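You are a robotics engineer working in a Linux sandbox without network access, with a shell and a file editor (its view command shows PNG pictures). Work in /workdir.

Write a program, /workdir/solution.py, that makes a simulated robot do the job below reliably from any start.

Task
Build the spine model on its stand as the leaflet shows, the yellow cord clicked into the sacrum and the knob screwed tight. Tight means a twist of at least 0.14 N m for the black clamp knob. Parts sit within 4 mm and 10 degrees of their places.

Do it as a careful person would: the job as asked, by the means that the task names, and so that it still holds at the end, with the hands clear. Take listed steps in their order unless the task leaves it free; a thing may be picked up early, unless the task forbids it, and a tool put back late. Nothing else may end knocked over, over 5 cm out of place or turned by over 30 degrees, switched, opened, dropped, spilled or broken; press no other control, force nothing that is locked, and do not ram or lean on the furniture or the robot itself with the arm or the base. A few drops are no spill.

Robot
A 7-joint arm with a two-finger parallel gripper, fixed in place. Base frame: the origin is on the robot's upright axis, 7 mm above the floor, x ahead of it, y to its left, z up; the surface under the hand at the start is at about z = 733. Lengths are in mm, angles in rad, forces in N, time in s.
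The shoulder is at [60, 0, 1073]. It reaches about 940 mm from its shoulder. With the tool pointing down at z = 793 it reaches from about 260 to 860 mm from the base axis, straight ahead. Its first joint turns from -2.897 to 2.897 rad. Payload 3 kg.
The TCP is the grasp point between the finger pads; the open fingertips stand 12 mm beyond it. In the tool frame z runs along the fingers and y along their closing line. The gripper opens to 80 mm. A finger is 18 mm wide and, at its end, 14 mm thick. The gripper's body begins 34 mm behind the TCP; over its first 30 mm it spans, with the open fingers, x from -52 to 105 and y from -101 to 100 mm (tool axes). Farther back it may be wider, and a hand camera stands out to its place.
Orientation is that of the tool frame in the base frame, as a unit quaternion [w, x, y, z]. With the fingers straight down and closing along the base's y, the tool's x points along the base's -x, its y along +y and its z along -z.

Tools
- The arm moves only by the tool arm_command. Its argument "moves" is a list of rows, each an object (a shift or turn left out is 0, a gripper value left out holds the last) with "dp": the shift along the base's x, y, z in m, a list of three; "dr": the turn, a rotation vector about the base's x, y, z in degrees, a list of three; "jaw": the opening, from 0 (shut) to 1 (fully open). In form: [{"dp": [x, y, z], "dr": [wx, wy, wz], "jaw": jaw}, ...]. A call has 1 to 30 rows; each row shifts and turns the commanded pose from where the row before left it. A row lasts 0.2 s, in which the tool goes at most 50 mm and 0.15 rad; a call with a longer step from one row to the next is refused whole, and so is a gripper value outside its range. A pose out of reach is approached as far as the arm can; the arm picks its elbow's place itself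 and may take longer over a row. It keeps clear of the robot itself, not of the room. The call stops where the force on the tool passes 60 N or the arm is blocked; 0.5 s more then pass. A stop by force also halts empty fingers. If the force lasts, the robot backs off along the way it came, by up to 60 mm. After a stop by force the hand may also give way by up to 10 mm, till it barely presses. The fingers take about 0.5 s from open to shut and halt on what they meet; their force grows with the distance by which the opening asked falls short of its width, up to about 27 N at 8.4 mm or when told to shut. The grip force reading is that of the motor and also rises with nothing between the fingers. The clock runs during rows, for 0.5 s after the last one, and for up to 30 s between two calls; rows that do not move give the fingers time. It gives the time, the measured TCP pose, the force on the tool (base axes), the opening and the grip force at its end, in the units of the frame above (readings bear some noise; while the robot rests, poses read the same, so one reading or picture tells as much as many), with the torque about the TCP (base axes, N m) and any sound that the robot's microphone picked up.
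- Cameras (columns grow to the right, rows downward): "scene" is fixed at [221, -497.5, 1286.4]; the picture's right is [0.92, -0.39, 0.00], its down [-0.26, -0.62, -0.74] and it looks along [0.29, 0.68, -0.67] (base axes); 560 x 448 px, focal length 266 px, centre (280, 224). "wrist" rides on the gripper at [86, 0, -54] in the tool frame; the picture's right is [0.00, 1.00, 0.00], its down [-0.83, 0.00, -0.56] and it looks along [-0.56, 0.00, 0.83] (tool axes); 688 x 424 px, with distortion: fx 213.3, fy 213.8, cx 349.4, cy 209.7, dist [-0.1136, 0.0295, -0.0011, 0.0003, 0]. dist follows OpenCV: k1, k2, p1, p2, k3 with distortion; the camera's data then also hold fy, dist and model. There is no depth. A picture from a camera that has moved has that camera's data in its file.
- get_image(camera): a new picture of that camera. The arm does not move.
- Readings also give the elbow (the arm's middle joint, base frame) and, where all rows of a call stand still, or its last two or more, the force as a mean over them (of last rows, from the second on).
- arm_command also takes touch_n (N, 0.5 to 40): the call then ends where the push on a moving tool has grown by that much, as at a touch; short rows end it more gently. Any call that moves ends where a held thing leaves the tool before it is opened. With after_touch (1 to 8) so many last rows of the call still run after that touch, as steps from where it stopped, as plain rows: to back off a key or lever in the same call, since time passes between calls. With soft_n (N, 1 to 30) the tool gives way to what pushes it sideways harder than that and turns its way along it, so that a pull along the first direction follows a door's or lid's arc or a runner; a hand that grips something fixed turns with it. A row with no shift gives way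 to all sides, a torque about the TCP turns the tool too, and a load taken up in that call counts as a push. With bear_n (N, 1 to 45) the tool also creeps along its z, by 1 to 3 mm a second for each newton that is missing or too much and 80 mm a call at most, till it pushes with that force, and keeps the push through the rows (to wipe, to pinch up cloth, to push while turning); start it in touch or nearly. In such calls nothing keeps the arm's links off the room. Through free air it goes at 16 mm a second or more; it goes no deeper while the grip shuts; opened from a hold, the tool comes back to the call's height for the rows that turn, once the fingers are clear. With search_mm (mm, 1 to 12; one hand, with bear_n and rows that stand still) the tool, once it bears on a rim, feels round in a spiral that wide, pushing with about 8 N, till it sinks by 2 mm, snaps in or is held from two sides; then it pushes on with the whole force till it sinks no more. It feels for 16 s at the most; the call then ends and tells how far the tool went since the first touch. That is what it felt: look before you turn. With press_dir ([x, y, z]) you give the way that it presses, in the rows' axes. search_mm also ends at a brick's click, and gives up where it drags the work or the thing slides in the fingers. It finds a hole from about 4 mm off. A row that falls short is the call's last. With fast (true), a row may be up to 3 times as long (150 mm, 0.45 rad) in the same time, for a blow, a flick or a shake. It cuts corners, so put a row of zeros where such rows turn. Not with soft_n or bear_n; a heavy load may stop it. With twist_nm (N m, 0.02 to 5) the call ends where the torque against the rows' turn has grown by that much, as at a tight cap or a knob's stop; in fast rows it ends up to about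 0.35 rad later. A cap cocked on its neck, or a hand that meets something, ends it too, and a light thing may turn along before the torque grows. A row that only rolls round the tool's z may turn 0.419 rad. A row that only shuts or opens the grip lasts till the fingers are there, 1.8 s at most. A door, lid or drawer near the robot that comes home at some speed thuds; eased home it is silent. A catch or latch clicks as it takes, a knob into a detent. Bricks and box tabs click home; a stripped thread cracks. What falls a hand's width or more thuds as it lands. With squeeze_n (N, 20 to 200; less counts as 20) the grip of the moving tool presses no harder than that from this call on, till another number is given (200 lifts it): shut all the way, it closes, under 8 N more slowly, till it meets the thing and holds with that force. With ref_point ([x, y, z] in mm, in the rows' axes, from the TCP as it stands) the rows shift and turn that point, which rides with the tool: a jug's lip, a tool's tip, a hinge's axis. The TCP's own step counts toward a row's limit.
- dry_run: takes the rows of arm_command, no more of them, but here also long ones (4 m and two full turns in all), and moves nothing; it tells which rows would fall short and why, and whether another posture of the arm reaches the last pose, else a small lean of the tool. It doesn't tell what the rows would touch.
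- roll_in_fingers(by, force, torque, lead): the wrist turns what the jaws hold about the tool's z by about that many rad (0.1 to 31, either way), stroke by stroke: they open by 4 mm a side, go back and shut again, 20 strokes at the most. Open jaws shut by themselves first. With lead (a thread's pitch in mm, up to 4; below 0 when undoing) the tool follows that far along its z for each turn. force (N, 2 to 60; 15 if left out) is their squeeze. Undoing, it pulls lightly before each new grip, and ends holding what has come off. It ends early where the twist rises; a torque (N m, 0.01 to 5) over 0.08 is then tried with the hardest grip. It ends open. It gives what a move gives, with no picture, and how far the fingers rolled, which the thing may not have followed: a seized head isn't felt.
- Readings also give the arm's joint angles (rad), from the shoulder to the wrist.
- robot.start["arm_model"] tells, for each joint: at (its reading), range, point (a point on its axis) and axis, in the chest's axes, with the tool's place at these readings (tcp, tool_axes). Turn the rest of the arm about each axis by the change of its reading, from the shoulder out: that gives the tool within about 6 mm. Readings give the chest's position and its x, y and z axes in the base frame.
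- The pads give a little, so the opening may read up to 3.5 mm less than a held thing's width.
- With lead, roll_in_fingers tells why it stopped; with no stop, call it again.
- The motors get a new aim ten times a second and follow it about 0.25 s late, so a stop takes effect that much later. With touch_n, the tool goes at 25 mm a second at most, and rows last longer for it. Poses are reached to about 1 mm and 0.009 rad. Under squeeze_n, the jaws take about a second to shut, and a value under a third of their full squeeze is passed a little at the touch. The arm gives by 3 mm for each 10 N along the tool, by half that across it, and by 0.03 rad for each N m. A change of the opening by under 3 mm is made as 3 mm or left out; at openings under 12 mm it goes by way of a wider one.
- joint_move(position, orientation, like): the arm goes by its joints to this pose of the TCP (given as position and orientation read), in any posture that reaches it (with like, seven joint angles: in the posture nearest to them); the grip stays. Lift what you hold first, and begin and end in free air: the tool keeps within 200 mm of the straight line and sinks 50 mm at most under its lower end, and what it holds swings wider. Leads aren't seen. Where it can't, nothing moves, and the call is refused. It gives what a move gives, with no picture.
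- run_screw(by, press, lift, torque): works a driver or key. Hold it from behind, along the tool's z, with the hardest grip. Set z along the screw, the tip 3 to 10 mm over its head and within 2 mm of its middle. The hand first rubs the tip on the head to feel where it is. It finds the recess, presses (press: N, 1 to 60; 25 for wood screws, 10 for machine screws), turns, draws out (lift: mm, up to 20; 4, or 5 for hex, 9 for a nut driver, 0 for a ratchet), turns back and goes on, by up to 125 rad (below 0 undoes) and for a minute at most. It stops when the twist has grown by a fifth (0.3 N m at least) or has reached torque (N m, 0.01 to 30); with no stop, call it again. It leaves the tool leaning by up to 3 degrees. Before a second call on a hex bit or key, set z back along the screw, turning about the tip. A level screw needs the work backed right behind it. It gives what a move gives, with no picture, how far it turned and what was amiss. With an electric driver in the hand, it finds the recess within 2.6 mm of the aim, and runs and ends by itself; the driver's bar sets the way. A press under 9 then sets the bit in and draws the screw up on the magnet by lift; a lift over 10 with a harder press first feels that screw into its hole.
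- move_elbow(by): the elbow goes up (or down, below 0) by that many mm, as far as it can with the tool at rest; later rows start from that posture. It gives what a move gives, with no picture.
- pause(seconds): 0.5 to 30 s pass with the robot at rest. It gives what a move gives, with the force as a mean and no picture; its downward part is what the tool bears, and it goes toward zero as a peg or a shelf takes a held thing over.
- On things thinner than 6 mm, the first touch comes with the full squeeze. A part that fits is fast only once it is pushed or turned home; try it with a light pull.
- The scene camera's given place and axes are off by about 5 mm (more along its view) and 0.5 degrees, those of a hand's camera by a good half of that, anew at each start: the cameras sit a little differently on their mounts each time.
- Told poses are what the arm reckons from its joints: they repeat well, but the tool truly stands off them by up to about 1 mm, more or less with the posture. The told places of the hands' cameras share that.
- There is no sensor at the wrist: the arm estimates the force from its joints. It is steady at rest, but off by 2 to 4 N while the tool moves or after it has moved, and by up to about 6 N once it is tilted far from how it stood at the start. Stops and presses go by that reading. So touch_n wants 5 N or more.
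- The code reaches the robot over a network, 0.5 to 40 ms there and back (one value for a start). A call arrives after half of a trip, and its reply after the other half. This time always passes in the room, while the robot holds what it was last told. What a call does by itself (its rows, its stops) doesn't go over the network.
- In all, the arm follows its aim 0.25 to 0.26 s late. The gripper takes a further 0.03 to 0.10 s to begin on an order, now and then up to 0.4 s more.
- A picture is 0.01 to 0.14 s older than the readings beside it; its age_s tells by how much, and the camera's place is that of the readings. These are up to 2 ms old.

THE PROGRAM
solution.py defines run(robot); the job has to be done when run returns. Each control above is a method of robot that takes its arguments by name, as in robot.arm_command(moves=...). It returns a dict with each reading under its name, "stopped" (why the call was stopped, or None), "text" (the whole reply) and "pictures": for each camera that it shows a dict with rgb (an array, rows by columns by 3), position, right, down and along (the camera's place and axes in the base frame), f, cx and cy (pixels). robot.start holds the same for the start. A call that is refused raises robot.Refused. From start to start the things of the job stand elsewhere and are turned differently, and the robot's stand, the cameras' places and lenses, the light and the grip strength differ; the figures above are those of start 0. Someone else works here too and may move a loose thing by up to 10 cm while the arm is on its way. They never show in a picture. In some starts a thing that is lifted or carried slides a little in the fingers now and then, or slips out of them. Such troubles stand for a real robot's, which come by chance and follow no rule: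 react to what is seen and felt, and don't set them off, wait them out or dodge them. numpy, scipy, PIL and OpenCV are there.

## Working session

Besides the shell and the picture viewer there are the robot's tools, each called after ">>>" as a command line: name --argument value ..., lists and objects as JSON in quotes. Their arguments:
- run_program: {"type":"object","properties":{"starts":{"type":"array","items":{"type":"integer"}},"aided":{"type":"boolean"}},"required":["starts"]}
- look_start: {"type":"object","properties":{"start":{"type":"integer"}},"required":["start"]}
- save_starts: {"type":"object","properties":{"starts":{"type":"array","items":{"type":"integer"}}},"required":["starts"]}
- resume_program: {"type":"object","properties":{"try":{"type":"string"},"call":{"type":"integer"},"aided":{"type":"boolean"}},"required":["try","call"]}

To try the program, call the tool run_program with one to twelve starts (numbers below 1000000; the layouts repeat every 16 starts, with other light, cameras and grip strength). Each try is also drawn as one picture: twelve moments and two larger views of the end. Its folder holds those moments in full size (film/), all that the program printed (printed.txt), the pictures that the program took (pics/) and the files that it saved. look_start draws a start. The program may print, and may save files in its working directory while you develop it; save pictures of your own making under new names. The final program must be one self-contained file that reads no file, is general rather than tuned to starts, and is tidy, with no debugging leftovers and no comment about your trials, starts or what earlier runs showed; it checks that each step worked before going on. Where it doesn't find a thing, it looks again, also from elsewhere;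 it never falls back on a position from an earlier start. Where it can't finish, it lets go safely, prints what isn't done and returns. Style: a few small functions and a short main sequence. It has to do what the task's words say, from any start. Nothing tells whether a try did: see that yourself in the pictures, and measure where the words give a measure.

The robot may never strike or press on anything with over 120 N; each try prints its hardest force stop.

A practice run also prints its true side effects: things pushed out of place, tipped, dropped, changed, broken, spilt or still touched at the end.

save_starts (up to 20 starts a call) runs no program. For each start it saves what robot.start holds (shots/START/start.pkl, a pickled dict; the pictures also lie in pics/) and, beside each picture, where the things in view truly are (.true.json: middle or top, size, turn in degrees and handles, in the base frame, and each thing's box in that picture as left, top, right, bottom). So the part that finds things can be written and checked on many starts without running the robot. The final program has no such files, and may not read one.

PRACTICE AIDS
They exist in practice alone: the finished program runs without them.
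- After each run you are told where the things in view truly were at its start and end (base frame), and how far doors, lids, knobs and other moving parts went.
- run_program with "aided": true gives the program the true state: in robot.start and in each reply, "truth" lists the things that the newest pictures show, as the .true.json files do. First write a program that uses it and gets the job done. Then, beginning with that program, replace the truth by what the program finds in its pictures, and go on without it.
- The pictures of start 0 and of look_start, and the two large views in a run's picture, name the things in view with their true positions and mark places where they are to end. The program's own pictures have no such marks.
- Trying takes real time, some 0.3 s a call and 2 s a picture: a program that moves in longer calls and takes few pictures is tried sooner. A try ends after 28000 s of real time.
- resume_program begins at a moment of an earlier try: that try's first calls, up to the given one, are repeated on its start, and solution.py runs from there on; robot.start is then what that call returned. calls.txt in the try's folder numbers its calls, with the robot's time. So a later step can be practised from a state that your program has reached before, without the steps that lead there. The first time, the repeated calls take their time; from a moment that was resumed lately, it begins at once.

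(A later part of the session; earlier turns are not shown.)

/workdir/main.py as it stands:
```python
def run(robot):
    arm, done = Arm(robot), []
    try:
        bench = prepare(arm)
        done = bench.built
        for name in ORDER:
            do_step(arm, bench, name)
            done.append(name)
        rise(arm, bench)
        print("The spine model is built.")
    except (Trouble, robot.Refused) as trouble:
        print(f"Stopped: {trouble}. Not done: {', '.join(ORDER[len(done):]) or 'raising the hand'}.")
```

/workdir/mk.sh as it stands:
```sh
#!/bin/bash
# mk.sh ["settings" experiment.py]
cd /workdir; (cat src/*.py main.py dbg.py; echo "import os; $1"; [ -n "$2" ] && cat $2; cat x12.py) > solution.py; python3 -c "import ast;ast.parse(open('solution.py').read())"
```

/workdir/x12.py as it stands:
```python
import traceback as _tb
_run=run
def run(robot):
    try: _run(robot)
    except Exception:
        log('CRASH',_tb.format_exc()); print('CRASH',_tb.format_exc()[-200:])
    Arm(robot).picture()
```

```bash
cd /workdir && cat src/f_plan.py src/g_survey.py src/h_find.py
```

```text
# ---------------------------------------------------------------- getting about

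SAFE_GAP, ROOMY_GAP = 2.0, 15.0
# Where the hand may leave the table's airspace: so far toward the robot, so far to the left.
EXITS = [[(0, 0), (60, 0), (130, 0), (220, 0)],
         [(back, side) for back in (-70, 0, 90, 200) for side in (-170, -80, 80, 170)] + [(-80, 0), (-160, 0)]]


@dataclass
class Way:
    """Poses from low over the table up to travelling height, and the joint angles up there."""
    poses: list
    joints: np.ndarray
    cost: float


def gap_cost(gap):
    return np.inf if gap < SAFE_GAP else max(ROOMY_GAP - gap, 0) ** 2 / 30


def rise_needed(bench, pose, carried):
    """How far under travelling height the hand is; up there all that it carries clears the rod."""
    hang = max(radius - pose[2, :3] @ (x, y, z) for x, y, z, radius in carried)
    return max(bench.tip[2] + 45 + hang - pose[2, 3], 0)


def way_up(chain, bench, joints, poses, posts, opening, load=()):
    """The clearest way through these poses and on upward, from one of these postures, or None.

    The load counts only past the given poses, where it has come free."""
    posts = posts[np.hypot(*(posts[:, :2] - poses[0][:2, 3]).T) - posts[:, 2] < 650]
    fingers, given, last = finger_balls(opening), len(poses), poses[-1]
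    if len(joints):
        joints = joints[chain.clearance(joints, posts, fingers) >= SAFE_GAP]
    if not len(joints):
        return None
    carried = fingers + list(load)
    rise = rise_needed(bench, last, carried)
    radial = turn("z", bearing(last[:3, 3] - chain.shoulder))
    best = Way([], joints[0], np.inf)
    for exits in EXITS:
        shifts = [radial @ [-back, side, rise] for back, side in exits]
        paths = np.array([poses + [shifted(last, shift * (k / 16) ** 2) for k in range(2, 17)] for shift in shifts])
        steps, possible = chain.follow(np.repeat(joints, len(exits), 0), np.tile(paths, (len(joints), 1, 1, 1)))
        for index in np.flatnonzero(possible):
            swivel, elbow = np.abs(steps[index, :, 2:4]).max(0)
            cost = swivel ** 2 + 12 * max(elbow - 2.8, 0) + np.hypot(*exits[index % len(exits)]) / 300
            if cost >= best.cost:
                continue
            low = chain.clearance(steps[index, :given], posts, fingers).min()
            high = chain.clearance(steps[index, given:], posts, carried)
            cost += gap_cost(low) / 2 + gap_cost(high.min()) / 2 + gap_cost(high[3:].min())
            if cost < best.cost:
                best = Way([*poses, paths[index % len(exits), -1]], steps[index, -1], cost)
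        if best.cost < 3:
            break
    return best if best.poses else None


def way_to(chain, bench, poses, posts, opening, load=()):
    joints = chain.postures(poses[-1], (0, 0.35, -0.35, 0.8, -0.8, 1.3, -1.3))
    if len(joints):
        steps, possible = chain.follow(joints, np.tile(poses[::-1], (len(joints), 1, 1, 1)))
        joints = steps[possible, -1]
    return way_up(chain, bench, joints, poses, posts, opening, load)


def rise(arm, bench):
    """Go up to travelling height; a hand that is hemmed in feels its way up, or else toward easier reach."""
    free = True
    for _ in range(20):
        if rise_needed(bench, arm.pose, finger_balls(arm.opening) + arm.load) < 3:
            return
        way = free and way_up(arm.chain, bench, arm.joints[None], [arm.pose], bench.posts(), arm.opening, arm.load)
        level, outward = arm.pose[2, 3], (arm.pose[:3, 3] - arm.chain.shoulder) * [1, 1, 0]
        free = arm.line(way.poses[-1]) if way else arm.shift(UP * 25, 5, touch_n=20)
        if arm.pose[2, 3] < level + 2:
            arm.shift(unit(unit(outward) * 480 - outward) * 15, 3, touch_n=8)
    raise Trouble("the way up is not free")


def line_is_clear(arm, bench, poses):
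    """Whether the hand can go straight to the first pose, and then on through the others."""
    path = np.array([[*poses_between(arm.pose, poses[0], 30), *poses]])
    (steps,), (possible,) = arm.chain.follow(arm.joints[None], path)
    posts, fingers = bench.posts(), finger_balls(arm.opening)
    gaps = arm.chain.clearance(steps[:30], posts, fingers + arm.load)
    return (possible and np.abs(steps[29:, 2]).max() < 0.6
            and gaps.min() >= max(min(ROOMY_GAP, gaps[0], gaps[-1]), SAFE_GAP)
            and arm.chain.clearance(steps[30:], posts, fingers).min() >= SAFE_GAP)


def travel(arm, bench, way):
    """Go to the highest of a way's given poses: straight if that is clear, else over the top."""
    if not line_is_clear(arm, bench, way.poses[-2::-1]):
        rise(arm, bench)
        if not arm.swing(way.poses[-1], way.joints):
            raise Trouble("the arm was stopped on its way across")
    if not arm.line(way.poses[-2]):
        raise Trouble("the arm was stopped on its way")


def go_to(arm, bench, poses):
    """Go to the first of these poses that is well clear of everything; returns it, or None."""
    posts = bench.posts()
    for pose in poses:
        way = way_to(arm.chain, bench, [pose], posts, arm.opening, arm.load)
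        if way and way.cost < 2:
            travel(arm, bench, way)
            return pose
    return None


def look_from(arm, bench, poses):
    return None if go_to(arm, bench, poses) is None else arm.picture()


def camera_at(position, yaw, lean):
    pose = hand_pose(position, yaw, lean)
    return shifted(pose, pose[:3, :3] @ [-86, 0, 54])


def over(arm, point, distances):
    """Poses that put the camera straight over a point, those with the least turning first."""
    azimuth = bearing(point - arm.chain.shoulder)
    now = bearing(arm.pose[:3, 1]) - 90 - bearing(arm.pose[:3, 3] - arm.chain.shoulder)
    yaws = sorted(range(-90, 181, 45), key=lambda yaw: abs(wrap(yaw - now)) + abs(yaw) / 2)
    for distance, lean, yaw in product(distances, (20, 35), yaws):
        yield camera_at(point + UP * distance, azimuth + yaw, lean)


def look_round(arm, bench, tip, count):
    """Pictures of a pole's tip from so many sides, a quarter turn apart."""
    azimuth, pictures = bearing(tip - arm.chain.shoulder), []
    for side in (-90, 0, 90, 180)[::1 if arm.joints[6] > -0.8 else -1]:
        yaws = azimuth + side + np.array([0, 20, -20])
        pictures += filter(None, [look_from(arm, bench, (
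            camera_at(tip + turn("z", yaw) @ [-45, 0, height], yaw, lean)
            for height, lean, yaw in product((75, 110, 150), (0, -12, 20), yaws)))])
        if len(pictures) == count:
            break
    if len(pictures) < 2:
        raise Trouble("there is no room to look from two sides")
    return pictures


# ---------------------------------------------------------------- looking round

TABLE_MIDDLE, TABLE_HALF = (550, 0), 950  # the square that is searched
RADII = (600, 440, 660, 520)              # of the arcs from which it is seen


def overview(arm, height, radius):
    """Pictures of the whole table from high above, and the table's colour."""
    def shoot(azimuth):
        pose = hand_pose(turn("z", azimuth) @ [radius, 0, 0] + [*arm.chain.shoulder[:2], height], azimuth, 12)
        if not arm.swing(pose, arm.chain.postures(pose, [0])[0]):
            raise Trouble("the arm was stopped while looking round")
        return arm.picture()

    def is_table(picture, azimuth, distance):
        spot = turn("z", azimuth) @ [distance, 0, 0] + [*arm.chain.shoulder[:2], height - 390]
        bare, seen = picture.sample(colour_mask(picture, colour, "table").astype(np.float32),
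                                    Grid(spot, 80, 8).points)
        return (bare * seen).sum() > 0.3 * seen.sum()

    arm.shift(UP * max(height - arm.pose[2, 3], 0))
    pictures = [arm.picture(), shoot(0)]
    colour = np.median(pictures[1].colour[30:250, 170:520].reshape(-1, 3), axis=0)
    for side in (-1, 1):
        pictures.append(shoot(side * 20))
        for azimuth in (side * 40, side * 60):
            if not any(is_table(pictures[-1], azimuth + side * 15, radius + more) for more in (0, 200)):
                break
            pictures.append(shoot(azimuth))
    return pictures, colour


def survey(arm, radius):
    """Find the table, the stand and every part, roughly."""
    pictures, colour = overview(arm, arm.chain.floor + 390, radius)
    bench = Bench(colour, arm.chain.floor)
    map_table(bench, pictures, Grid([*TABLE_MIDDLE, bench.z], 1300, 4.0))
    set_stand(bench, find_stand(bench, pictures, TABLE_MIDDLE, TABLE_HALF, [0, 1, 2, 3, 4]))
    take_stock(arm, bench, pictures, [other for other in RADII if other != radius][:2])
    if "cord" in bench.missing() or bench.missing().total() > 2:
        raise Trouble("could not make out every " + ", ".join(bench.missing()))
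    return bench, pictures


def list_parts(bench, pictures):
    """Note all loose parts that can be made out in the pictures; returns the doubtful ones."""
    pictures = [bench.without_model(picture) for picture in pictures]
    cord = "cord" not in bench.built and find_cord(bench, pictures)
    bench.loose = [cord] if cord else [part for part in bench.loose if part.name == "cord"]
    if bench.loose:
        pictures = [picture.without(bench.posts_of(bench.loose[0])[:1], bench.z + 20) for picture in pictures]
    spotted = spot_parts(bench, pictures, TABLE_MIDDLE, TABLE_HALF)
    spotted += filter(None, [find_knob(bench, pictures, TABLE_MIDDLE, TABLE_HALF)])
    doubtful = []
    for part in spotted:
        if all(apart(part.at, other.at) > 22 or other.name == "cord" for other in bench.loose):
            found = locate_in(bench, pictures, part)
            (bench.loose if found else doubtful).append(found or part)
    log('parts', [p.name[:4] for p in bench.loose], doubtful)
    return doubtful


def take_stock(arm, bench, pictures, radii):
    """Note the loose parts, and add pictures from further arcs as long as some are missing."""
    doubtful = list_parts(bench, pictures)
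    for radius in radii:
        if bench.missing():
            pictures += overview(arm, bench.z + 390, radius)[0]
            doubtful = list_parts(bench, pictures)
    needed = [part for part in doubtful if part.kind in bench.missing()]
    bench.loose = needed + [part for part in bench.loose
                            if part.name == "cord" or all(apart(part.at, other.at) > 22 for other in needed)]


def set_stand(bench, values):
    bench.stand, bench.scale = Part("stand", values[:3], values[3]), values[4]
    bench.z = values[2] - bench.height("stand")
    bench.tip = np.append(values[:2], bench.z + ROD_HEIGHT * bench.scale)
    for part in bench.loose:
        if not part.tilt:
            part.at = bench.standing(part.name, part.at).at


def calibrate(arm, bench, pictures):
    """Look at a disc from all sides, then find the camera's true place from the holes seen."""
    discs = [part for part in bench.loose if part.kind == "disc"]
    tall = [bench.stand] + [part for part in bench.loose if part.name == "cord"]
    disc = max(discs, key=lambda d: min(240, *(apart(d.at, t.at) for t in tall))
               - 0.5 * abs(apart(d.at, arm.chain.shoulder) - 480))
    azimuth = bearing(disc.at - arm.chain.shoulder)
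    for yaw, lean in ((-95, 0), (-5, 0), (0, 30), (90, 0), (170, 0)):
        pictures.append(look_from(arm, bench, (
            hand_pose(disc.at + UP * height, azimuth + yaw + aside, lean)
            for height in (45, 80) for aside in (0, 20, -20))))
    pictures[:] = filter(None, pictures)
    for reach in (8.0, 2.5):
        adjust_mount(arm.mount, bench, pictures, reach)
    close = [p for p in pictures if np.linalg.norm(p.camera[:3, 3] - disc.at) < 220]
    holes = [find_hole(picture, disc.at, 2, 3.7 * bench.scale) for picture in close]
    log('disc', disc, bench.z, [h if h is None else h - disc.at for h in holes])
    if sum(hole is not None for hole in holes) < max(len(close) - 1, 3):
        raise Trouble("the disc that was looked at has been moved")
    set_stand(bench, find_stand(bench, pictures, bench.stand.at, 200, [0, 1, 3, 4]))


def adjust_mount(mount, bench, pictures, reach):
    """Fit the mount's error and the holes' places so that all sightings agree."""
    parts = [part for part in bench.loose if part.kind in ("disc", "vertebra", "sacrum")]
    sightings = []
    for picture in pictures:
        holes = [(index, find_hole(picture, part.at, reach, 3.7 * bench.scale))
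                 for index, part in enumerate(parts) if views_of([picture], part.at, 10, 0.6)]
        holes = [(index, hole) for index, hole in holes if hole is not None]
        if holes:
            indices, points = map(np.array, zip(*holes))
            doubt = np.hypot(0.2, 60 / np.linalg.norm(points - picture.camera[:3, 3], axis=1))
            sightings.append((picture, indices, picture.project(points), doubt[:, None]))
    before = np.array([part.at for part in parts])
    doubts = np.ravel([(15, 15, bench.height(part.name) / 20) for part in parts])

    def misses(numbers):
        mount[:] = pose_of(numbers[:3], Rotation.from_rotvec(numbers[3:6] / 500).as_matrix())
        points = before + numbers[6:].reshape(-1, 3)
        return np.concatenate([((picture.project(points[indices]) - pixels) / doubt).ravel()
                               for picture, indices, pixels, doubt in sightings]
                              + [numbers[:6] / 3, numbers[6:] / doubts])

    result = least_squares(misses, np.zeros(6 + before.size), loss="soft_l1", max_nfev=30)
    if np.median(np.abs(misses(result.x))) > 2:
        raise Trouble("the pictures do not agree with each other")
    for part, at in zip(parts, before + result.x[6:].reshape(-1, 3)):
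        part.at = at


def feel_height(arm, bench, point):
    """The true height of a surface that is believed to be at a point, by the shut fingertips."""
    arm.jaws(0)
    azimuth = bearing(point - arm.chain.shoulder)
    pose = go_to(arm, bench, (hand_pose(point + UP * 40, azimuth + yaw) for yaw in (0, 45, -45, 90, -90, 135)))
    if pose is None or arm.line(shifted(pose, UP * -52), 1.8, touch_n=7):
        raise Trouble("nothing was felt where the pictures showed it")
    height = arm.pose[2, 3] - 12
    arm.line(pose)
    arm.jaws(80)
    log('felt', point, height)
    return height


def measure_rod(arm, bench):
    """Feel the rod's height, which gives the kit's scale, and see where exactly it stands."""
    felt_at = bench.tip
    scale = (feel_height(arm, bench, felt_at) - bench.z) / ROD_HEIGHT
    set_stand(bench, np.array([*felt_at[:2], bench.z + HEIGHT["stand"] * scale, bench.stand.yaw, scale]))
    pictures = look_round(arm, bench, bench.tip, 4)
    set_stand(bench, rod_seen(bench, pictures, find_stand(bench, pictures, bench.stand.at, 240, [0, 1, 3])))
    if apart(felt_at, bench.tip) > 15:
        raise Trouble("the stand has been moved")


def plate_seen(bench, pictures, turned=0.0):
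    """The stand's place, yaw and scale by its plate, and the share of the plate's edge that was found."""
    values, share = fit_outline(pictures, plate_model(), [*bench.stand.at, bench.stand.yaw + turned, bench.scale],
                                [0, 1, 3], (12, 6, 3, 2))
    log('stand', values[:2] - bench.tip[:2], round(values[3] - bench.stand.yaw, 1), round(share, 2))
    return values, share


def rod_seen(bench, pictures, plate):
    """The same values with the exact place of the rod, as measured while enough of it is bare."""
    bare = min(bench.tip[2] - bench.stack_top() - bench.height("vertebra") - 1, 60)
    if bare > 35:
        model = pole_model(ROD_RADIUS * bench.scale, np.linspace(3, bare, 30))
        tips = Grid([*plate[:2], bench.tip[2]], 2.4, 0.8).points.reshape(-1, 3)
        rod, share = fit_outline(pictures, model, best_fit(pictures, model, ([*tip, 0, 0] for tip in tips)),
                                 [0, 1], (1.5, 1.0, 0.8))
        log('rod', rod[:2] - plate[:2], rod[:2] - bench.tip[:2], round(share, 2))
        if share > 0.3:
            bench.rod_offset = rod[:2] - plate[:2]
    return np.append(plate[:2] + bench.rod_offset, plate[2:])


def check_stand(arm, bench):
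    """Look at the light stand from all sides and note where it is now; returns the pictures."""
    for _ in range(3):
        before, pictures = bench.tip, look_round(arm, bench, bench.tip, 4)
        plate, share = plate_seen(bench, pictures)
        if share < 0.4:
            plate = find_stand(bench, pictures, bench.stand.at, 240, [0, 1, 3])
        set_stand(bench, rod_seen(bench, pictures, plate))
        if apart(before, bench.tip) < 10:
            return pictures
    raise Trouble("the stand does not keep its place")


def prepare(arm):
    """Survey the table, calibrate the camera and measure the rod; all again if that fails."""
    for radius in (600, 560, 640, 520, 600):
        bench, arm.mount = None, np.eye(4)
        try:
            bench, pictures = survey(arm, radius)
            spot = free_spots(arm, bench, bench.posts(), bench.stand.at)[0]
            level = feel_height(arm, bench, spot) + bench.height("stand")
            set_stand(bench, np.array([*bench.stand.at[:2], level, bench.stand.yaw, bench.scale]))
            calibrate(arm, bench, pictures)
            measure_rod(arm, bench)
            draw_stand_in(arm, bench)
            return bench
        except Trouble as trouble:
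            print(f"Looking again: {trouble}.")
            if bench:
                rise(arm, bench)
    raise Trouble("the kit could not be made out")


def measure_cord(arm, bench, guess):
    """The upright cord whose top is near the guess, or None."""
    pictures = look_round(arm, bench, guess, 3)
    values, share = fit_pole(pictures, guess, CORD_RADIUS * bench.scale, np.geomspace(16, 170, 30), [0, 1, 3, 4])
    log('cord', guess, values[:3], values[3:] * 230, share)
    cord = Part("cord", values[:3])
    return cord if share > 0.5 and shows(bench, pictures, cord) else None


def look_at(arm, bench, part, again=True):
    """Look closely at a part, twice if it is on its side, and note its exact pose; tells whether it is there."""
    if part.posture == ("cord", 0):
        found = measure_cord(arm, bench, part.at)
    elif part.posture == ("cord", "leaning") and bench.propped(part):
        found = part  # it will be laid flat and measured then
    else:
        large = part.name == "cord" or part.posture == ("vertebra", 90)
        face = bench.ground(bench.middle(part)) + UP * (110 if large else bench.height(part.name))
        picture = look_from(arm, bench, over(arm, face, (130, 200, 300, 400)))
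        found = picture and examine(bench, picture, part)
    log('look_at', part, found)
    if not found:
        return False
    part.name, part.at, part.yaw, part.tilt = found.name, found.at, found.yaw, found.tilt
    bench.loose = [other for other in bench.loose if other is part or other.kind != part.kind
                   or apart(bench.middle(other), bench.middle(part)) > 26]  # else it was noted twice
    return look_at(arm, bench, part, False) if again and abs(part.tilt) == 90 else True


def search(arm, bench, radii=RADII):
    """Look over the whole table again, and note where the loose things are now."""
    rise(arm, bench)
    take_stock(arm, bench, overview(arm, bench.z + 390, radii[0])[0], radii[1:3])


def find(arm, bench, name):
    """The farthest loose part of that name, or a fallen one that may be it, freshly measured."""
    for attempt in range(len(RADII)):
        if attempt:
            search(arm, bench, np.roll(RADII, attempt - 1))
        alike = [part for part in bench.loose if part.name == name or part.kind == kind_of(name) == "vertebra"]
        for part in sorted(alike, key=lambda p: (p.name != name, p.name in VERTEBRAE, -np.hypot(*p.at[:2]))):
            there = look_at(arm, bench, part)
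            if there and (part.name == name or part.tilt):
                return part
            if not there and not attempt:
                break
    raise Trouble(f"the {name} was not found")
```

```bash
cd /workdir && cat src/i_hold.py
```

```text
# ---------------------------------------------------------------- taking hold

PAD = 7.5           # from the TCP on to where the pads meet a part
GUIDE_LEAN = -50    # leaning this far, the hand can follow a part all the way down the rod
FLAT_LEAN = 65      # and so it can leaning this far the other way, with the camera on top
UPRIGHT_DEPTH = 28  # how far under the rod's tip an upright hand can bring a part's top
# The point between the pads in the part's frame, the hand's yaws, the width beyond the oval's
# and a cost. The first grip fits the part; the others only serve to move it on the table.
GRIPS = {"disc": [((0, 0, -3), (90,), 2, 1), ((0, 0, -3), (0,), 1, 0),
                  ((0, 0, -3), (11, -11, 80, -80, 22, -22, 70, -70), 1, 4), ((0, 0, -3), (34, -34, 58, -58, 46, -46), 1, 6)],
         "vertebra": [((0, 0, -9), (90,), -1, 1), ((0, 0, -14), (90, -90), -1, 0),
                      ((0, 0, -14), (75, -75, 105, -105), -1, 3), ((0, 0, -3), (90, -90), 0, 4),
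                      ((3, 13, -10), (-28, 152), 26, 6), ((-3, 13, -10), (28, -152), 26, 6)],
         "sacrum": [((0, 11.3, -7), (0, 180), 20, 1), ((0, 11.3, -16), (0, 180), 20, 0)],
         "cord": [((0, 0, -23), (90, 75, 105), 0, 0)],
         "knob": [((0, 0, -8.5), range(0, 360, 45), 0.6, 0)]}
LEANS = (0, 5, -5, 12, -12, 22, -22, 32, -32, 40, 45, 50, -40, 58, 66)
FITTING_LEANS = {"disc": (0, -10, 10, -20), "vertebra": (0, -12, 12, -24, 24, -36), "cord": LEANS,
                 "sacrum": (GUIDE_LEAN, -42, FLAT_LEAN, -32, 0), "knob": (0,)}
TURNS = {"disc": (0, 180), "cord": range(0, 360, 30), "knob": range(0, 360, 45)}  # that change nothing
# By a fallen part's posture: its grips, and the tilts and heights of its middle at which
# it is let go so that it settles on the next face.
FALLEN_GRIPS = {("vertebra", -180): [((0, 0, -13), (90, -90), -1, 0), ((0, 0, -23), (90, -90), 0, 4)],
                ("vertebra", 90): [((0, 12, -14), (0, 180), 23, 0)],
                ("disc", 90): [((0, 0, -5), (90, -90), 2, 0)],
                ("sacrum", -180): [((0, 11, -41), (0, 180), 19, 0)],
                ("sacrum", -90): [((0, 0, -25), (0, 180), 50, 0)],
                ("knob", -180): [((0, 0, -9), (90, -90), 0.6, 0), ((0, 0, -9), (0, 45, -45), 0.6, 0)],
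                ("knob", -90): [((0, 0, -9), (90, -90), 0.6, 0), ((0, -4, -9), (0, 180), 18, 0)],
                ("cord", -90): [((0, 0, z - 120), (90, -90), 0, abs(z) / 20) for z in (0, 45, -45, 90, -90)],
                ("cord", "leaning"): [((0, y, z - 115), (90, -90), 0, abs(z) / 20 + (4 - y) / 4)
                                      for z in (0, 35, -35, 70, -70) for y in (4, 0)]}
RIGHTING = {("vertebra", -180): [(-60, 55), (-68, 60)], ("vertebra", 90): [(45, 32)], ("disc", 90): [(30, 14), (150, 14)],
            ("sacrum", -180): [(-226, 38), (-134, 38)], ("sacrum", -90): [(-45, 37)],
            ("knob", -180): [(-95, 15)], ("knob", -90): [(-10, 12)], ("cord", "leaning"): [(-90, 10)]}


@dataclass
class Hold:
    """How a part is taken, and where it goes."""
    part: Part
    grip: np.ndarray    # the tool's pose in the part's frame
    width: float
    margin: float       # on either side of it, as the fingers come down
    to_part: Way
    to_goal: Way
    goal: Part = None   # the part as it is to lie, unless it goes on the stand

    def opening(self, margin):
        return min(self.width + 2 * margin, 80)

    def slack(self):
        """By how much the width may be off: little to fit a part, more to turn it over, and any just to move it."""
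        return 3 if not self.goal else 80 if self.goal.tilt == self.part.tilt != 0 else 14

    def in_tool(self, points):
        return place(np.linalg.inv(self.grip), points)


def grips_of(part):
    """The grips for a part as it lies; at a pinch, a fallen one is taken across its middle in any way."""
    if not part.tilt:
        return GRIPS[part.kind]
    middle = 0, 11 * (part.name == "sacrum"), -HEIGHT[part.kind] / 2
    anyhow = [(middle, (slant + 90, slant - 90), 8 + 2 * middle[1], 8 + abs(slant) / 10) for slant in range(-80, 81, 20)]
    return FALLEN_GRIPS.get(part.posture, []) + anyhow * (part.name != "cord")


def grip_at(point, yaw, lean):
    return hand_pose(point, yaw, lean) @ upright(UP * -PAD, 0)


def leaned(pose, degrees):
    """The tool's pose once it has leaned over about the point between the pads."""
    return pose @ pose_of(UP * PAD, turn("y", degrees)) @ upright(UP * -PAD, 0)


def lean_of(pose):
    return np.degrees(np.arctan2(pose[2, 0], -pose[2, 2]))


def too_low_by(bench, pose):
    """How far the fingertips, the hand's body, the camera or the cable's plug are too near the table."""
    corners = [(9, 0, 12), (-9, 0, 12), (0, 100, -34), (0, -100, -34), (102, 0, -57), (-53, 0, -45)]
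    return max(bench.z + 2.5 - place(pose, corners)[:, 2].min(), 0)


def load_of(bench, part, grip):
    balls = np.array(BODY[part.kind]) * bench.scale
    return np.column_stack([place(np.linalg.inv(grip), balls[:, :3]), balls[:, 3]]).tolist()


def entry_pose(bench, name):
    """A part's pose where its lower end just meets the rod, or the cord's its socket."""
    return upright((bench.socket if name == "cord" else bench.tip) + UP * bench.length(name), bench.stand.yaw)


def paths_to_seat(bench, name, grip):
    """The tool's poses from where it lets a part go up to over the rod, the deepest path first."""
    entry, length = entry_pose(bench, name) @ grip, bench.length(name)
    above = [entry, shifted(entry, UP * 22)]
    if name in ("cord", "knob"):
        return [[shifted(entry, UP * -bench.scale * (SOCKET_DEPTH if name == "cord" else 8)), *above]]
    depth = bench.tip[2] - bench.stack_top()
    top = shifted(entry, UP * -min(length + UPRIGHT_DEPTH + grip[2, 3] - 4.5, depth))
    if depth - length - UPRIGHT_DEPTH < 30:
        return [[top, *above]]
    lean = GUIDE_LEAN - lean_of(top) if lean_of(top) < FLAT_LEAN - 1 else 0
    seat = entry[2, 3] - depth + 5  # pressed home, it would turn the part under it
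    return [[*(shifted(leaned(top, lean), UP * z) for z in np.linspace(seat + gap - top[2, 3], 0, 5)),
             leaned(top, lean - 3 * (lean < -1)), leaned(top, lean * 0.75), leaned(top, lean / 2), top, *above]
            for gap in (0, 12, 30, 55, 85, 125) if seat + gap < top[2, 3]] + [[top, *above]]


def times_tried(bench, grasp):
    return sum(np.linalg.norm((grasp - old)[:3, 3]) < 15 and abs(grasp[:3, 1] @ old[:3, 1]) > 0.98
               for old in bench.tried)


def lifts_of(bench, part):
    """The shifts by which a part comes free: straight up, and then out from under the model's arches."""
    too_near = max(25 - gap_between(bench.posts_of(part), bench.model_posts()), 0)
    return 0 * UP, UP * 30, UP * 60 + too_near * unit((bench.middle(part) - bench.tip) * [1, 1, 0])


def plan_hold(arm, bench, part, goals, grips, leans, spins, posts):
    """The best hold that can be taken at the part and brought to a goal, or None.

    goals gives, for a grip, the tool's paths down to the goal in order of preference."""
    best, least, scale, ways, lifts = None, np.inf, bench.scale, {}, lifts_of(bench, part)

    def way(poses, opening, load):
        key = (np.round(poses[0], 2) + 0.0).tobytes(), round(lean_of(poses[-1])), round(opening)
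        if key not in ways:
            ways[key] = way_to(arm.chain, bench, poses, posts, min(opening, 80), load)
        return ways[key]

    for margin, lean, (point, yaws, extra, base) in product((12, 4), leans, grips):
        base += min(abs(lean - leans[0]) / 6, leans.index(lean) * 1.5)
        for yaw, spin in product(yaws, spins if margin == 12 or not best or best.margin < 12 else ()):
            frame = part.pose @ upright(0 * UP, spin)
            grasp = grip_at(place(frame, np.multiply(point, scale)), part.yaw + yaw + spin * (not part.tilt), lean)
            if too_low_by(bench, grasp) > 6 or best and base + best.to_goal.cost > least - 0.3:
                continue
            grasp = shifted(grasp, UP * too_low_by(bench, grasp))
            grip = np.linalg.inv(frame) @ grasp
            width = (2 * np.hypot(*grip[:2, 1] * OVAL[part.name]) + extra) * scale
            fouls_hand = part.name == "cord" and part.tilt and abs(grip[2, 2]) > 0.4
            load, paths = load_of(bench, part, grip), [] if fouls_hand else goals(grip)
            to_part = paths and way([shifted(grasp, lift) for lift in lifts], width + 2 * margin, load)
            for rank, path in enumerate(paths if to_part else []):
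                cost = base + to_part.cost + 2 * rank + 6 * times_tried(bench, grasp)
                to_goal = cost < least and way(path, width + 12, load)
                if to_goal and cost + to_goal.cost < least:
                    best, least = Hold(part, grip, width, margin, to_part, to_goal), cost + to_goal.cost
    return best


def plan_fitting(arm, bench, part, posts):
    """A hold that brings a part to the stand, or None; only the cord may lie for that."""
    if part.tilt and part.posture != ("cord", -90):
        return None
    return plan_hold(arm, bench, part, lambda grip: paths_to_seat(bench, part.name, grip), grips_of(part)[:1],
                     FITTING_LEANS[part.kind], TURNS.get(part.kind, (0,)), posts)


def free_spots(arm, bench, posts, near, count=3):
    """A few places on the table within easy reach, the roomiest first."""
    spots = [np.append(arm.chain.shoulder[:2], bench.z) + turn("z", azimuth) @ [radius, 0, 0]
             for radius in range(400, 676, 25) for azimuth in range(-80, 81, 3)]

    def room(spot):
        gaps = np.hypot(*(posts[:, :2] - spot[:2]).T) - posts[:, 2] - 70 * (posts[:, 3] > bench.z + 70)
        return min(gaps.min(), bench.inside(spot) - 20, 90) - apart(spot, near) / 40

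    chosen = []
    for spot in sorted(spots, key=room, reverse=True):
        if all(apart(spot, other) > 70 for other in chosen) and (not chosen or room(spot) > 55):
            chosen.append(spot)
    return chosen[:count]


def plan_move(arm, bench, part, goal, grips, leans, posts):
    """A hold that sets a part down elsewhere on the table, or None.

    A hand that is tilted sideways backs away level, so that its upper finger tips the part over."""
    def paths(grip):
        pose = goal.pose @ grip
        short, back = too_low_by(bench, pose), pose[:3, 1] * pose[2, 1] * [-90, -90, 0]
        return [] if short > 8 else [[shifted(pose, UP * short + by) for by in (back, 0, UP * 30, UP * 60)]]

    if gap_between(bench.posts_of(goal), posts) < 10:
        return None
    hold = plan_hold(arm, bench, part, paths, grips, leans, (0,) if part.tilt else TURNS.get(part.kind, (0,)), posts)
    return hold and replace(hold, goal=goal)


def plan_fetching(arm, bench, part, posts):
    """A hold that brings a part, as it lies, to a free place where it can be dealt with; or None."""
    if part.posture in (("cord", 0), ("cord", "leaning")):
        return None
    under = bench.ground(bench.middle(part))
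    for spot, spin in product(free_spots(arm, bench, posts, part.at), (0, 90, -90, 180)):
        goal = Part(part.name, place(upright(spot, spin), part.at - under), part.yaw + spin, part.tilt)
        if part.tilt % 90 or plan_fitting(arm, bench, goal, posts) or plan_righting(arm, bench, goal, posts):
            hold = plan_move(arm, bench, part, goal, grips_of(part), LEANS, posts)
            if hold:
                return hold
    return None


def plan_righting(arm, bench, part, posts):
    """A hold that turns a fallen part onto its next face, the hand leaning one way and then the other."""
    for tilt, height in RIGHTING.get(part.posture, []):
        grips = [grip for grip in grips_of(part) if grip[1] == grips_of(part)[0][1]]
        swing = abs(tilt - part.tilt) if 90 in grips[0][1] else 0  # else the hand tilts sideways
        leans = sorted(range(-75, 76, 5), key=lambda lean: abs(2 * abs(lean) - swing))[:24 if swing else 3]
        spots = free_spots(arm, bench, posts, part.at, 8 if part.name == "cord" else 3)
        for spot, yaw in product(spots, (90, -90, 0, 180)):
            goal = bench.centred(part.name, spot + UP * height * bench.scale,
                                 bearing(spot - arm.chain.shoulder) + yaw, tilt)
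            hold = plan_move(arm, bench, part, goal, grips, leans, posts)
            if hold:
                return hold
    return None


def plan_next(arm, bench, part):
    """What to do with a part: fit it, right it, fetch it, or at least clear a neighbour away."""
    plans = [plan_fitting, plan_righting, plan_fetching]
    failures = sum(apart(old[:3, 3], bench.middle(part)) < 25 for old in bench.tried)
    if failures % 2 or bench.tried and bench.propped(part):
        plans.reverse()
    for plan in plans:
        hold = plan(arm, bench, part, bench.posts(without=part))
        if hold:
            return hold
    for other in bench.loose:
        if other is not part and gap_between(bench.posts_of(other), bench.posts_of(part)) < 40:
            hold = look_at(arm, bench, other) and plan_fetching(arm, bench, other, bench.posts(without=other))
            if hold:
                return hold
    raise Trouble(f"the {part.name} is out of reach")


def pick_up(arm, bench, hold):
    """Take a part and, if it is as wide as it should be, lift it clear of its neighbours."""
    part, (grasp, near, above, _) = hold.part, hold.to_part.poses
    arm.jaws(hold.opening(hold.margin))
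    travel(arm, bench, hold.to_part)
    bench.tried.append(grasp)
    if not still_there(bench, arm.picture(), part, exactly=not hold.goal and not part.tilt):
        raise Trouble(f"the {part.name} has been moved")
    arm.settle(near, within=0.8)
    if not arm.line(shifted(grasp, UP), 4, touch_n=10):
        arm.line(above, 15)
        raise Trouble(f"the fingers met something beside the {part.name}")
    arm.settle(grasp)
    pose = grasp @ np.linalg.inv(hold.grip)
    arm.jaws(0)
    slip = (np.linalg.inv(grasp) @ arm.pose)[1, 3]
    hold.grip = np.linalg.inv(pose) @ shifted(arm.pose, -slip * arm.pose[:3, 1])
    log('grip', part.name, arm.opening, hold.width, hold.grip[:3, 3], round(lean_of(grasp)))
    if abs(arm.opening + 1 - hold.width) > hold.slack() or arm.opening < 3:
        arm.jaws(hold.opening(hold.margin))
        arm.line(above, 15)
        raise Trouble(f"the fingers did not close on the {part.name}")
    hold.width = arm.opening; arm.picture()
    bench.loose.remove(part)
    if part.posture == ("cord", 0):
        bench.fixed.extend(bench.posts_of(part)[1:])
    arm.load = load_of(bench, part, hold.grip)
    if not all(arm.shift((end - start)[:3, 3], 12) for start, end in ((grasp, near), (near, above))):
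        raise Trouble(f"the {part.name} did not come up")


def check_grip(arm, hold, slack=6.0):
    if arm.opening < min(2.5 * ROD_RADIUS, hold.width - 2):  # shut, or shut on the rod
        arm.load = []
        raise Trouble(f"the {hold.part.name} slipped out of the fingers")
    if arm.opening < hold.width - slack and not hold.goal:
        raise Trouble(f"the {hold.part.name} has shifted in the fingers")


def still_there(bench, picture, part, exactly):
    """Check a part's place by its outline or, where that does not show, by its colour."""
    if not exactly or not views_of([picture], part.at, 0, 0.3):
        return shows(bench, [picture], part, roughly=True)
    if part.name == "cord":
        model, values = pole_model(CORD_RADIUS * bench.scale, np.arange(16, 170, 5.0)), [*part.at, 0, 0]
    else:
        model, values = oval_model(part.name), [*part.at, part.yaw, bench.scale]
    values, share = fit_outline([picture], model, values, [0, 1], (2, 1))
    log('still', part.name, values[:3] - part.at, share)
    return share > 0.2 and apart(values, part.at) < 4.5


def let_go(arm, hold):
    arm.jaws(hold.opening(6))
    arm.load = []


def put_down(arm, bench, hold):
    """Set the held part on the table at its goal."""
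    way, goal = hold.to_goal, hold.goal
    check_grip(arm, hold)
    travel(arm, bench, way)
    arm.settle(way.poses[-2], within=0.8)
    arm.line(shifted(way.poses[-4], UP * -2), 2.5, touch_n=8)
    check_grip(arm, hold)
    log('down', goal); arm.picture()
    let_go(arm, hold)
    arm.shift(way.poses[0][:3, 3] - way.poses[-4][:3, 3], 3, touch_n=15)
    arm.shift(UP * 60, 15)
    bench.loose.append(goal)


def put_back(arm, bench, hold):
    """Return the held part to where it was taken, or else set it on whatever is under it."""
    try:
        put_down(arm, bench, replace(hold, to_goal=hold.to_part, goal=hold.part))
    finally:
        if arm.load:
            arm.shift(UP * (bench.z - arm.pose[2, 3]), 5, touch_n=8)
            let_go(arm, hold)
            arm.shift(UP * 60, 15)
```

```bash
cd /workdir && cat src/j_fit.py
```

```text
# ---------------------------------------------------------------- building

STROKE = 270        # the wrist's turn with one grip on the knob
FREE_STROKES = 5    # that the knob surely makes before it seats
# Mean twists (N m) over so many rough readings that show the knob to be past 0.14 N m.
TIGHT = ((3, 0.28), (12, 0.17))


def feed(arm, bench, hold, level, step=2.0, push=10, slack=3.0):
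    """Lower the hand to a level; where the held part catches, try a little to each side in turn."""
    goal = shifted(arm.pose, UP * (level - arm.pose[2, 3]))
    mouth = hold.in_tool(UP * -bench.length(hold.part.name))
    axis, twists = place(goal, mouth), (0,) if hold.part.kind in TURNS else (3, -3, 0)
    for offset, twist in zip([*circle(6) * 0.9, *circle(12) * 1.9, *circle(15) * 3, 0], cycle(twists)):
        arm.shift(UP * (goal[2, 3] - arm.pose[2, 3]), step, touch_n=push)
        short = arm.pose[2, 3] - goal[2, 3]
        log('feed', hold.part.name, round(short, 1), arm.reply['force'], bool(arm.reply['stopped']))
        check_grip(arm, hold)
        if short < slack:
            return
        arm.shift(UP * 3)
        arm.settle(upright(axis + offset + UP * (short + 3), twist) @ shifted(goal, -axis), mouth, rounds=2)
    raise Trouble(f"the {hold.part.name} did not go on")


def lean_to(arm, lean):
    """Lean the hand while the rod keeps the part upright, so that it turns between the pads."""
    angle = lean - lean_of(arm.pose)
    count = 1 + int(abs(angle) / 3)
    arm.send([{"dr": (arm.pose[:3, 1] * angle / count).tolist()}] * count,
             ref_point=(arm.pose[:3, 2] * PAD).tolist())


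def thread(arm, bench, hold):
    """Put a part over the rod and guide it down to its seat."""
    seat, top = hold.to_goal.poses[0], hold.to_goal.poses[-4]
    feed(arm, bench, hold, top[2, 3])
    if seat is not top:
        if lean_of(top) > lean_of(seat) + 1:
            lean_to(arm, GUIDE_LEAN - 3)
            lean_to(arm, GUIDE_LEAN)    # coming back frees the part, which has cocked on the rod
        steps, ok = arm.chain.follow(arm.joints[None], np.array([hold.to_goal.poses[4::-1]]))
        log('model', ok, steps[0, -1], arm.chain.clearance(steps[0], bench.posts(), []).min())
        feed(arm, bench, hold, seat[2, 3], 5, 16, 5)
        log('real ', ok, arm.joints, 'gap', round(place(arm.pose, UP * PAD)[2] - place(hold.grip, UP * PAD)[2] - bench.height(hold.part.name) - bench.stack_top(), 1))
    let_go(arm, hold)


def clicked(arm):
    return "snap" in arm.sounds or "click" in arm.sounds


def push_home(arm):
    """Push the held cord down till it is heard to click."""
    lowest = arm.pose[2, 3] - 26
    while not clicked(arm):
        if arm.reply["force"][2] > 50 or arm.pose[2, 3] < lowest:
            raise Trouble("the cord did not click in")
        arm.shift(UP * -3, 1)


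def plug_cord(arm, bench, hold):
    level, arm.sounds = hold.to_goal.poses[0][2, 3], ""
    feed(arm, bench, hold, arm.pose[2, 3] - 15, 1.5, 8, 5)
    arm.shift(UP * (level + 4 - arm.pose[2, 3]), 2, touch_n=15)
    if hold.part.tilt:  # off the table it could only be taken by the very fingertips
        arm.jaws(hold.opening(4))
        arm.shift(unit(arm.pose[:3, 2] * [1, 1, 0]) * 7, 2)
        arm.jaws(0)
    push_home(arm)
    let_go(arm, hold)


def stand_turned_by(arm, bench):
    """Note the stand's yaw; returns how far it has turned clockwise since the last look."""
    before, (plate, share) = bench.stand.yaw, plate_seen(bench, [arm.picture()], -2)
    bench.stand.yaw = plate[3] if share > 0.3 else before
    return before - bench.stand.yaw


def tighten(arm, bench, twists):
    """Turn the knob on by a stroke in small steps; tells whether it came tight.

    Then the twist stays over the idle one, stops the hand, or turns the stand though that is held down."""
    lowest = bench.seat("knob").at[2] - 2.5
    for _ in range(STROKE // 10):
        idle, stopped = np.median(twists), not arm.roll(10, 2.6, twist_nm=0.35)
        turned = stand_turned_by(arm, bench)
        twists.append(idle + max(turned / 10, 0.4) if stopped or turned > 4 else arm.reply["moment"][2])
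        log('tighten', int(stopped), round(twists[-1] - idle, 2), round(bench.stand.yaw, 1), round(arm.pose[2, 3] - lowest, 1), arm.reply['force'], knob_truth())
        if any(np.mean(twists[-count:]) > idle + twist for count, twist in TIGHT):
            return True
        if arm.pose[2, 3] < lowest:  # the fingers are sliding down the knob
            break
        if stopped:  # which has also ended the push
            arm.shift(UP * -7, 2.6)
    return False


def screw_down(arm, bench):
    """Run the knob down its thread stroke by stroke, bearing on it to keep the stand in place."""
    width, twists = 2 * OVAL["knob"][0] * bench.scale, []
    for stroke in range(18):
        arm.shift(UP * (bench.seat("knob").at[2] + 12 - arm.pose[2, 3]))
        arm.roll(np.degrees(arm.chain.low[6] + 0.35 - arm.joints[6]))
        arm.settle(hand_pose(bench.seat("knob").at + UP * 3, bearing(arm.pose[:3, 1]) - 90))
        arm.jaws(0)
        if arm.opening < width - 6:
            raise Trouble("the knob is not on the rod")
        rest = arm.reply
        arm.shift(UP * -10, 2.6)
        twists += [rest["moment"][2], arm.reply["moment"][2]]
        if stroke < FREE_STROKES:
            arm.roll(STROKE)
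        log('stroke', stroke, arm.reply['moment'][2], round(arm.pose[2, 3] - bench.seat("knob").at[2], 1), arm.reply['force'], arm.picture() and knob_truth())
        tight = stroke >= FREE_STROKES and tighten(arm, bench, twists)
        arm.shift(UP * np.clip((arm.reply["force"][2] - rest["force"][2]) / 2.6, 0, 10), 2.6)
        arm.jaws(width + 12)
        if tight:
            return
    raise Trouble("the knob did not come tight")


def screw_knob(arm, bench, hold):
    feed(arm, bench, hold, hold.to_goal.poses[0][2, 3], 1.5, 8, 5.5)
    let_go(arm, hold)
    screw_down(arm, bench)


def draw_back(arm, hold):
    """Take the hand off the stand the way it came, with the part if that is still held."""
    top, above = hold.to_goal.poses[-4], hold.to_goal.poses[-2]
    if not arm.load:
        arm.jaws(hold.opening(6))
    if abs(lean_of(arm.pose) - lean_of(top)) > 4:
        arm.shift(UP * (leaned(top, lean_of(arm.pose) - lean_of(top))[2, 3] - arm.pose[2, 3]), 5 if arm.load else 25)
        lean_to(arm, lean_of(top))
    arm.shift(UP * (above[2, 3] - arm.pose[2, 3]), 5 if arm.load else 20)


def put_on(arm, bench, hold):
    """Bring the held part to the stand and fit it."""
    name = hold.part.name
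    travel(arm, bench, hold.to_goal)
    check_grip(arm, hold, 1.2)
    if abs(lean_of(arm.pose)) < 30:  # else the camera looks past the plate
        plate, share = plate_seen(bench, [arm.picture()])
        if share < 0.25 or apart(plate, bench.tip) > 15:
            raise Trouble("the stand has been moved")
    try:
        arm.settle(shifted(entry_pose(bench, name) @ hold.grip, UP * 5), hold.in_tool(UP * -bench.length(name)))
        {"cord": plug_cord, "knob": screw_knob}.get(name, thread)(arm, bench, hold)
        log('seated', name); arm.picture()
    finally:
        draw_back(arm, hold)


def fit(arm, bench, name):
    """Put a part on the stand; one that lies badly for that is first laid better."""
    for _ in range(6):
        hold = plan_next(arm, bench, find(arm, bench, name))
        try:
            pick_up(arm, bench, hold)
            if not hold.goal:
                return put_on(arm, bench, hold)
            put_down(arm, bench, hold)
            bench.tried = []
        finally:
            if arm.load:
                put_back(arm, bench, hold)
    raise Trouble(f"the {name} does not come to lie well")


# ---------------------------------------------------------------- checking and correcting

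def way_down(arm, bench, grasps, opening):
    """The way down along the rod to the first of these grasps that is in reach, or None.

    Over the rod, where its reach is shortest, the hand leans less."""
    for grasp in grasps:
        poses = [shifted(grasp, UP * up) for up in np.linspace(0, max(bench.tip[2] - 15 - grasp[2, 3], 0), 6)]
        above = leaned(shifted(poses[-1], UP * 60), -0.4 * lean_of(grasp))
        way = way_to(arm.chain, bench, [*poses, above], bench.posts(), opening)
        if way:
            return way
    return None


@contextmanager
def reaching_down(arm, bench, way, opening):
    """Feel down a way with open fingers; when the work there is done, open them and rise again."""
    if not way:
        raise Trouble("the hand does not get at the stand")
    grasp, *_, top, above, _ = way.poses
    arm.jaws(opening)
    travel(arm, bench, way)
    arm.settle(above, within=0.8)
    try:
        if not all(arm.line(pose, 5, touch_n=12) for pose in (top, grasp)):
            raise Trouble("the hand met something on its way down")
        arm.settle(grasp)
        yield
    finally:
        arm.jaws(opening)
        arm.shift(UP * (top[2, 3] - arm.pose[2, 3]), 20)
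        arm.line(arm.pose @ np.linalg.inv(top) @ above, 20)


def straighten(arm, bench, part, askew):
    """Lift the top disc or vertebra a little and turn it back, as far as the hand gets round the rod."""
    def grasp(yaw, lean):
        return part.pose @ grip_at(UP * (0.8 if part.kind == "disc" else -9), yaw, lean)

    opening = 2 * OVAL[part.name][0] * bench.scale + 16
    slants = np.array([0, 10, -10, 20, -20] + [32, -32, 45, -45] * (part.kind == "disc"))
    for angle in np.clip(askew, [-50, -20], [50, 20]):
        way = way_down(arm, bench, (
            grasp(side + yaw, lean) for yaw in (angle / 2, *angle + slants, 0)
            for side, lean in ((90, 0), *((90, GUIDE_LEAN + more) for more in (-8, 0, 4)), (-90, FLAT_LEAN))
            if way_down(arm, bench, [grasp(side + yaw - angle, lean)], opening)), opening)
        if way:
            break
    with reaching_down(arm, bench, way, opening):
        arm.jaws(0)
        arm.shift(UP * 3)
        arm.line(upright(bench.tip, -angle) @ shifted(arm.pose, -bench.tip), 3, 0.03)


def askew_by(bench, pictures, part):
    """How far the top disc or vertebra is turned from its place; a disc stands out only by its tint."""
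    for picture in pictures if part.kind == "disc" else ():
        red, green, blue = bench.balanced(picture)
        tint = blue - np.maximum(red, green) if part.name == "grey disc" else red - 1.3 * green
        full = np.percentile(picture.sample(tint, [part.at + circle(24) * 10])[0], 75)
        picture.rgb = np.dstack([np.clip(tint / max(full, 1), 0, 0.8) * 60] * 3)
    model = oval_model(part.name, 8 * (part.kind == "disc"))
    values = best_fit(pictures, model, ([*part.at, part.yaw + yaw, bench.scale] for yaw in range(-90, 90, 5)))
    values, share = fit_outline(pictures, model, values, [0, 1, 3, 4], (2, 1, 1))
    log('askew', part.name, round(values[3] - part.yaw, 1), round(share, 2), values[:2] - part.at[:2])
    return values[3] - part.yaw if share > 0.3 else 0


def find_socket(bench, pictures):
    guess = place(bench.stand.pose, np.array([0, CORD_OFFSET, HEIGHT["sacrum"]]) * bench.scale)
    holes = [find_hole(picture, guess, 4, 5.6 * bench.scale) for picture in pictures]
    log('socket', guess, holes)
    return np.mean([hole for hole in holes if hole is not None] or [guess], 0)


def inspect(arm, bench, name):
    """Whether a part is seen in its place on the stand; one that sits askew is turned straight."""
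    for allowed in (5, 6, 7, 8, 9, 180):
        log('inspect', name)
        views = check_stand(arm, bench)
        part = bench.seat(name)
        pictures = [view.without(bench.model_posts(), part.at[2]) for view in views]
        if not shows(bench, pictures, part):
            return False
        if name == "sacrum":
            bench.socket_offset = place(np.linalg.inv(bench.stand.pose), find_socket(bench, views))
        askew = askew_by(bench, pictures, part) if part.kind in ("disc", "vertebra") else 0
        if abs(askew) < allowed:
            break
        try:
            straighten(arm, bench, part, askew)
        except Trouble as trouble:
            print(f"The {name} was not straightened: {trouble}.")
    if abs(askew) > 10:
        print(f"Not done: the {name} sits {abs(askew):.0f} degrees askew.")
    return True


def fasten(arm, bench, name):
    """Finish with a cord or a knob that has been left in its place but may not be fast."""
    top, azimuth = bench.seat(name).at, bearing(bench.tip - arm.chain.shoulder)
    if name == "knob":
        grasps = (hand_pose(top + UP * 12, azimuth + yaw) for yaw in (0, 90, -90))
        with reaching_down(arm, bench, way_down(arm, bench, grasps, 42), 42):
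            screw_down(arm, bench)
    elif name == "cord" and not clicked(arm):
        grasps = (grip_at(top - UP * 15, bench.stand.yaw + yaw, lean) for lean in LEANS for yaw in (90, -90))
        with reaching_down(arm, bench, way_down(arm, bench, grasps, 60), 60):
            arm.jaws(0)
            push_home(arm)


def can_guide(arm, bench, shift):
    """Whether, with the stand shifted, the hand can guide the lowest bones nearly home."""
    shift = shift + 6 * unit((bench.tip - arm.chain.shoulder) * [1, 1, 0])

    def reaches(name, built):
        then = replace(bench, built=built, loose=[part for part in bench.loose if part.name not in built],
                       stand=replace(bench.stand, at=bench.stand.at + shift), tip=bench.tip + shift)
        point, yaws, *_ = GRIPS[kind_of(name)][0]
        return any(way_to(arm.chain, then, path, then.posts(), 70)
                   for lean, yaw in product(FITTING_LEANS[kind_of(name)], yaws)
                   for path in paths_to_seat(then, name, grip_at(np.multiply(point, bench.scale), yaw, lean))[3:4])

    return reaches("sacrum", []) and reaches("L5", ORDER[:3])


def draw_stand_in(arm, bench):
    """Slide a stand that is too far off a little nearer, by the foot of its rod."""
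    def is_free(shift):
        return all(apart(part.at, place(bench.stand.pose, (x, y, 0)) + shift) > radius + 34
                   for part in bench.loose for x, y, radius, _ in POSTS["stand"])

    inward = bearing(arm.chain.shoulder - bench.tip)
    shifts = [turn("z", inward + aside) @ [by, 0, 0] for by in (20, 35, 47, 65) for aside in (0, 20, -20)]
    shift = next((shift for shift in [0 * UP, *filter(is_free, shifts)] if can_guide(arm, bench, shift)), 0 * UP)
    grasps = [grip_at(bench.stand.at + UP * 60, inward + yaw, GUIDE_LEAN) for yaw in (120, -120, 90, -90, 180)]
    log('DRAW', shift)
    way = shift.any() and way_down(arm, bench, grasps, 40)
    if way:
        with reaching_down(arm, bench, way, 40):
            arm.jaws(0)
            arm.shift(shift, 3)
        bench.stand.at, bench.tip = bench.stand.at + shift, bench.tip + shift
        check_stand(arm, bench)


def do_step(arm, bench, name):
    """Do one step of the leaflet; after any trouble, look at everything again and try anew."""
    bench.tried = []
    for attempt in range(10):
        save(arm, bench)
        try:
            if attempt and inspect(arm, bench, name):
                return fasten(arm, bench, name)
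            if attempt:
                search(arm, bench)
            fit(arm, bench, name)
            if not inspect(arm, bench, name):
                raise Trouble(f"the {name} is not seen in its place")
            return
        except Trouble as trouble:
            print(f"Trying again: {trouble}.")
            log('TROUBLE', trouble)
    raise Trouble(f"the {name} could not be fitted")
```

```bash
cd /workdir && sleep 200; cat /tmp/td4.txt | cut -c1-200 | tail -30; ./mk.sh && tail -30 solution.py | head -5
```

```text
047_start116 155 13 [] 0 -> 13 [] [('vert', '-', 0, 99)]
047_start116 500 9 [('orange t', 90)] 0 -> 9 [] [('vert', 'orange t', 90, 3)]
047_start118 298 11 [('grey spi', 0)] 0 -> 11 [('grey spi', 0)] []
047_start118 527 10 [('red spin', 90)] 0 -> 10 [('red spin', 90)] []
047_start119 None 15 [] 1 -> 15 [] []
047_start119 214 13 [] 1 -> 13 [] []
047_start119 338 11 [] 1 -> 11 [] []
047_start120 213 13 [] 2 -> 13 [] [('vert', '-', 0, 99)]
047_start120 311 12 [] 1 -> 12 [] []
047_start120 395 9 [('red spin', 90)] 3 -> 11 [] [('vert', '-', 0, 98)]
    _pk.dump(_PICS,open('pics.pkl','wb')); log('   pic',len(_PICS)-1)
    p=Picture(data,self.pose,self.opening,self.mount); p.n=len(_PICS)-1
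    return p
Arm.picture=_picture
_note=Arm.note
```

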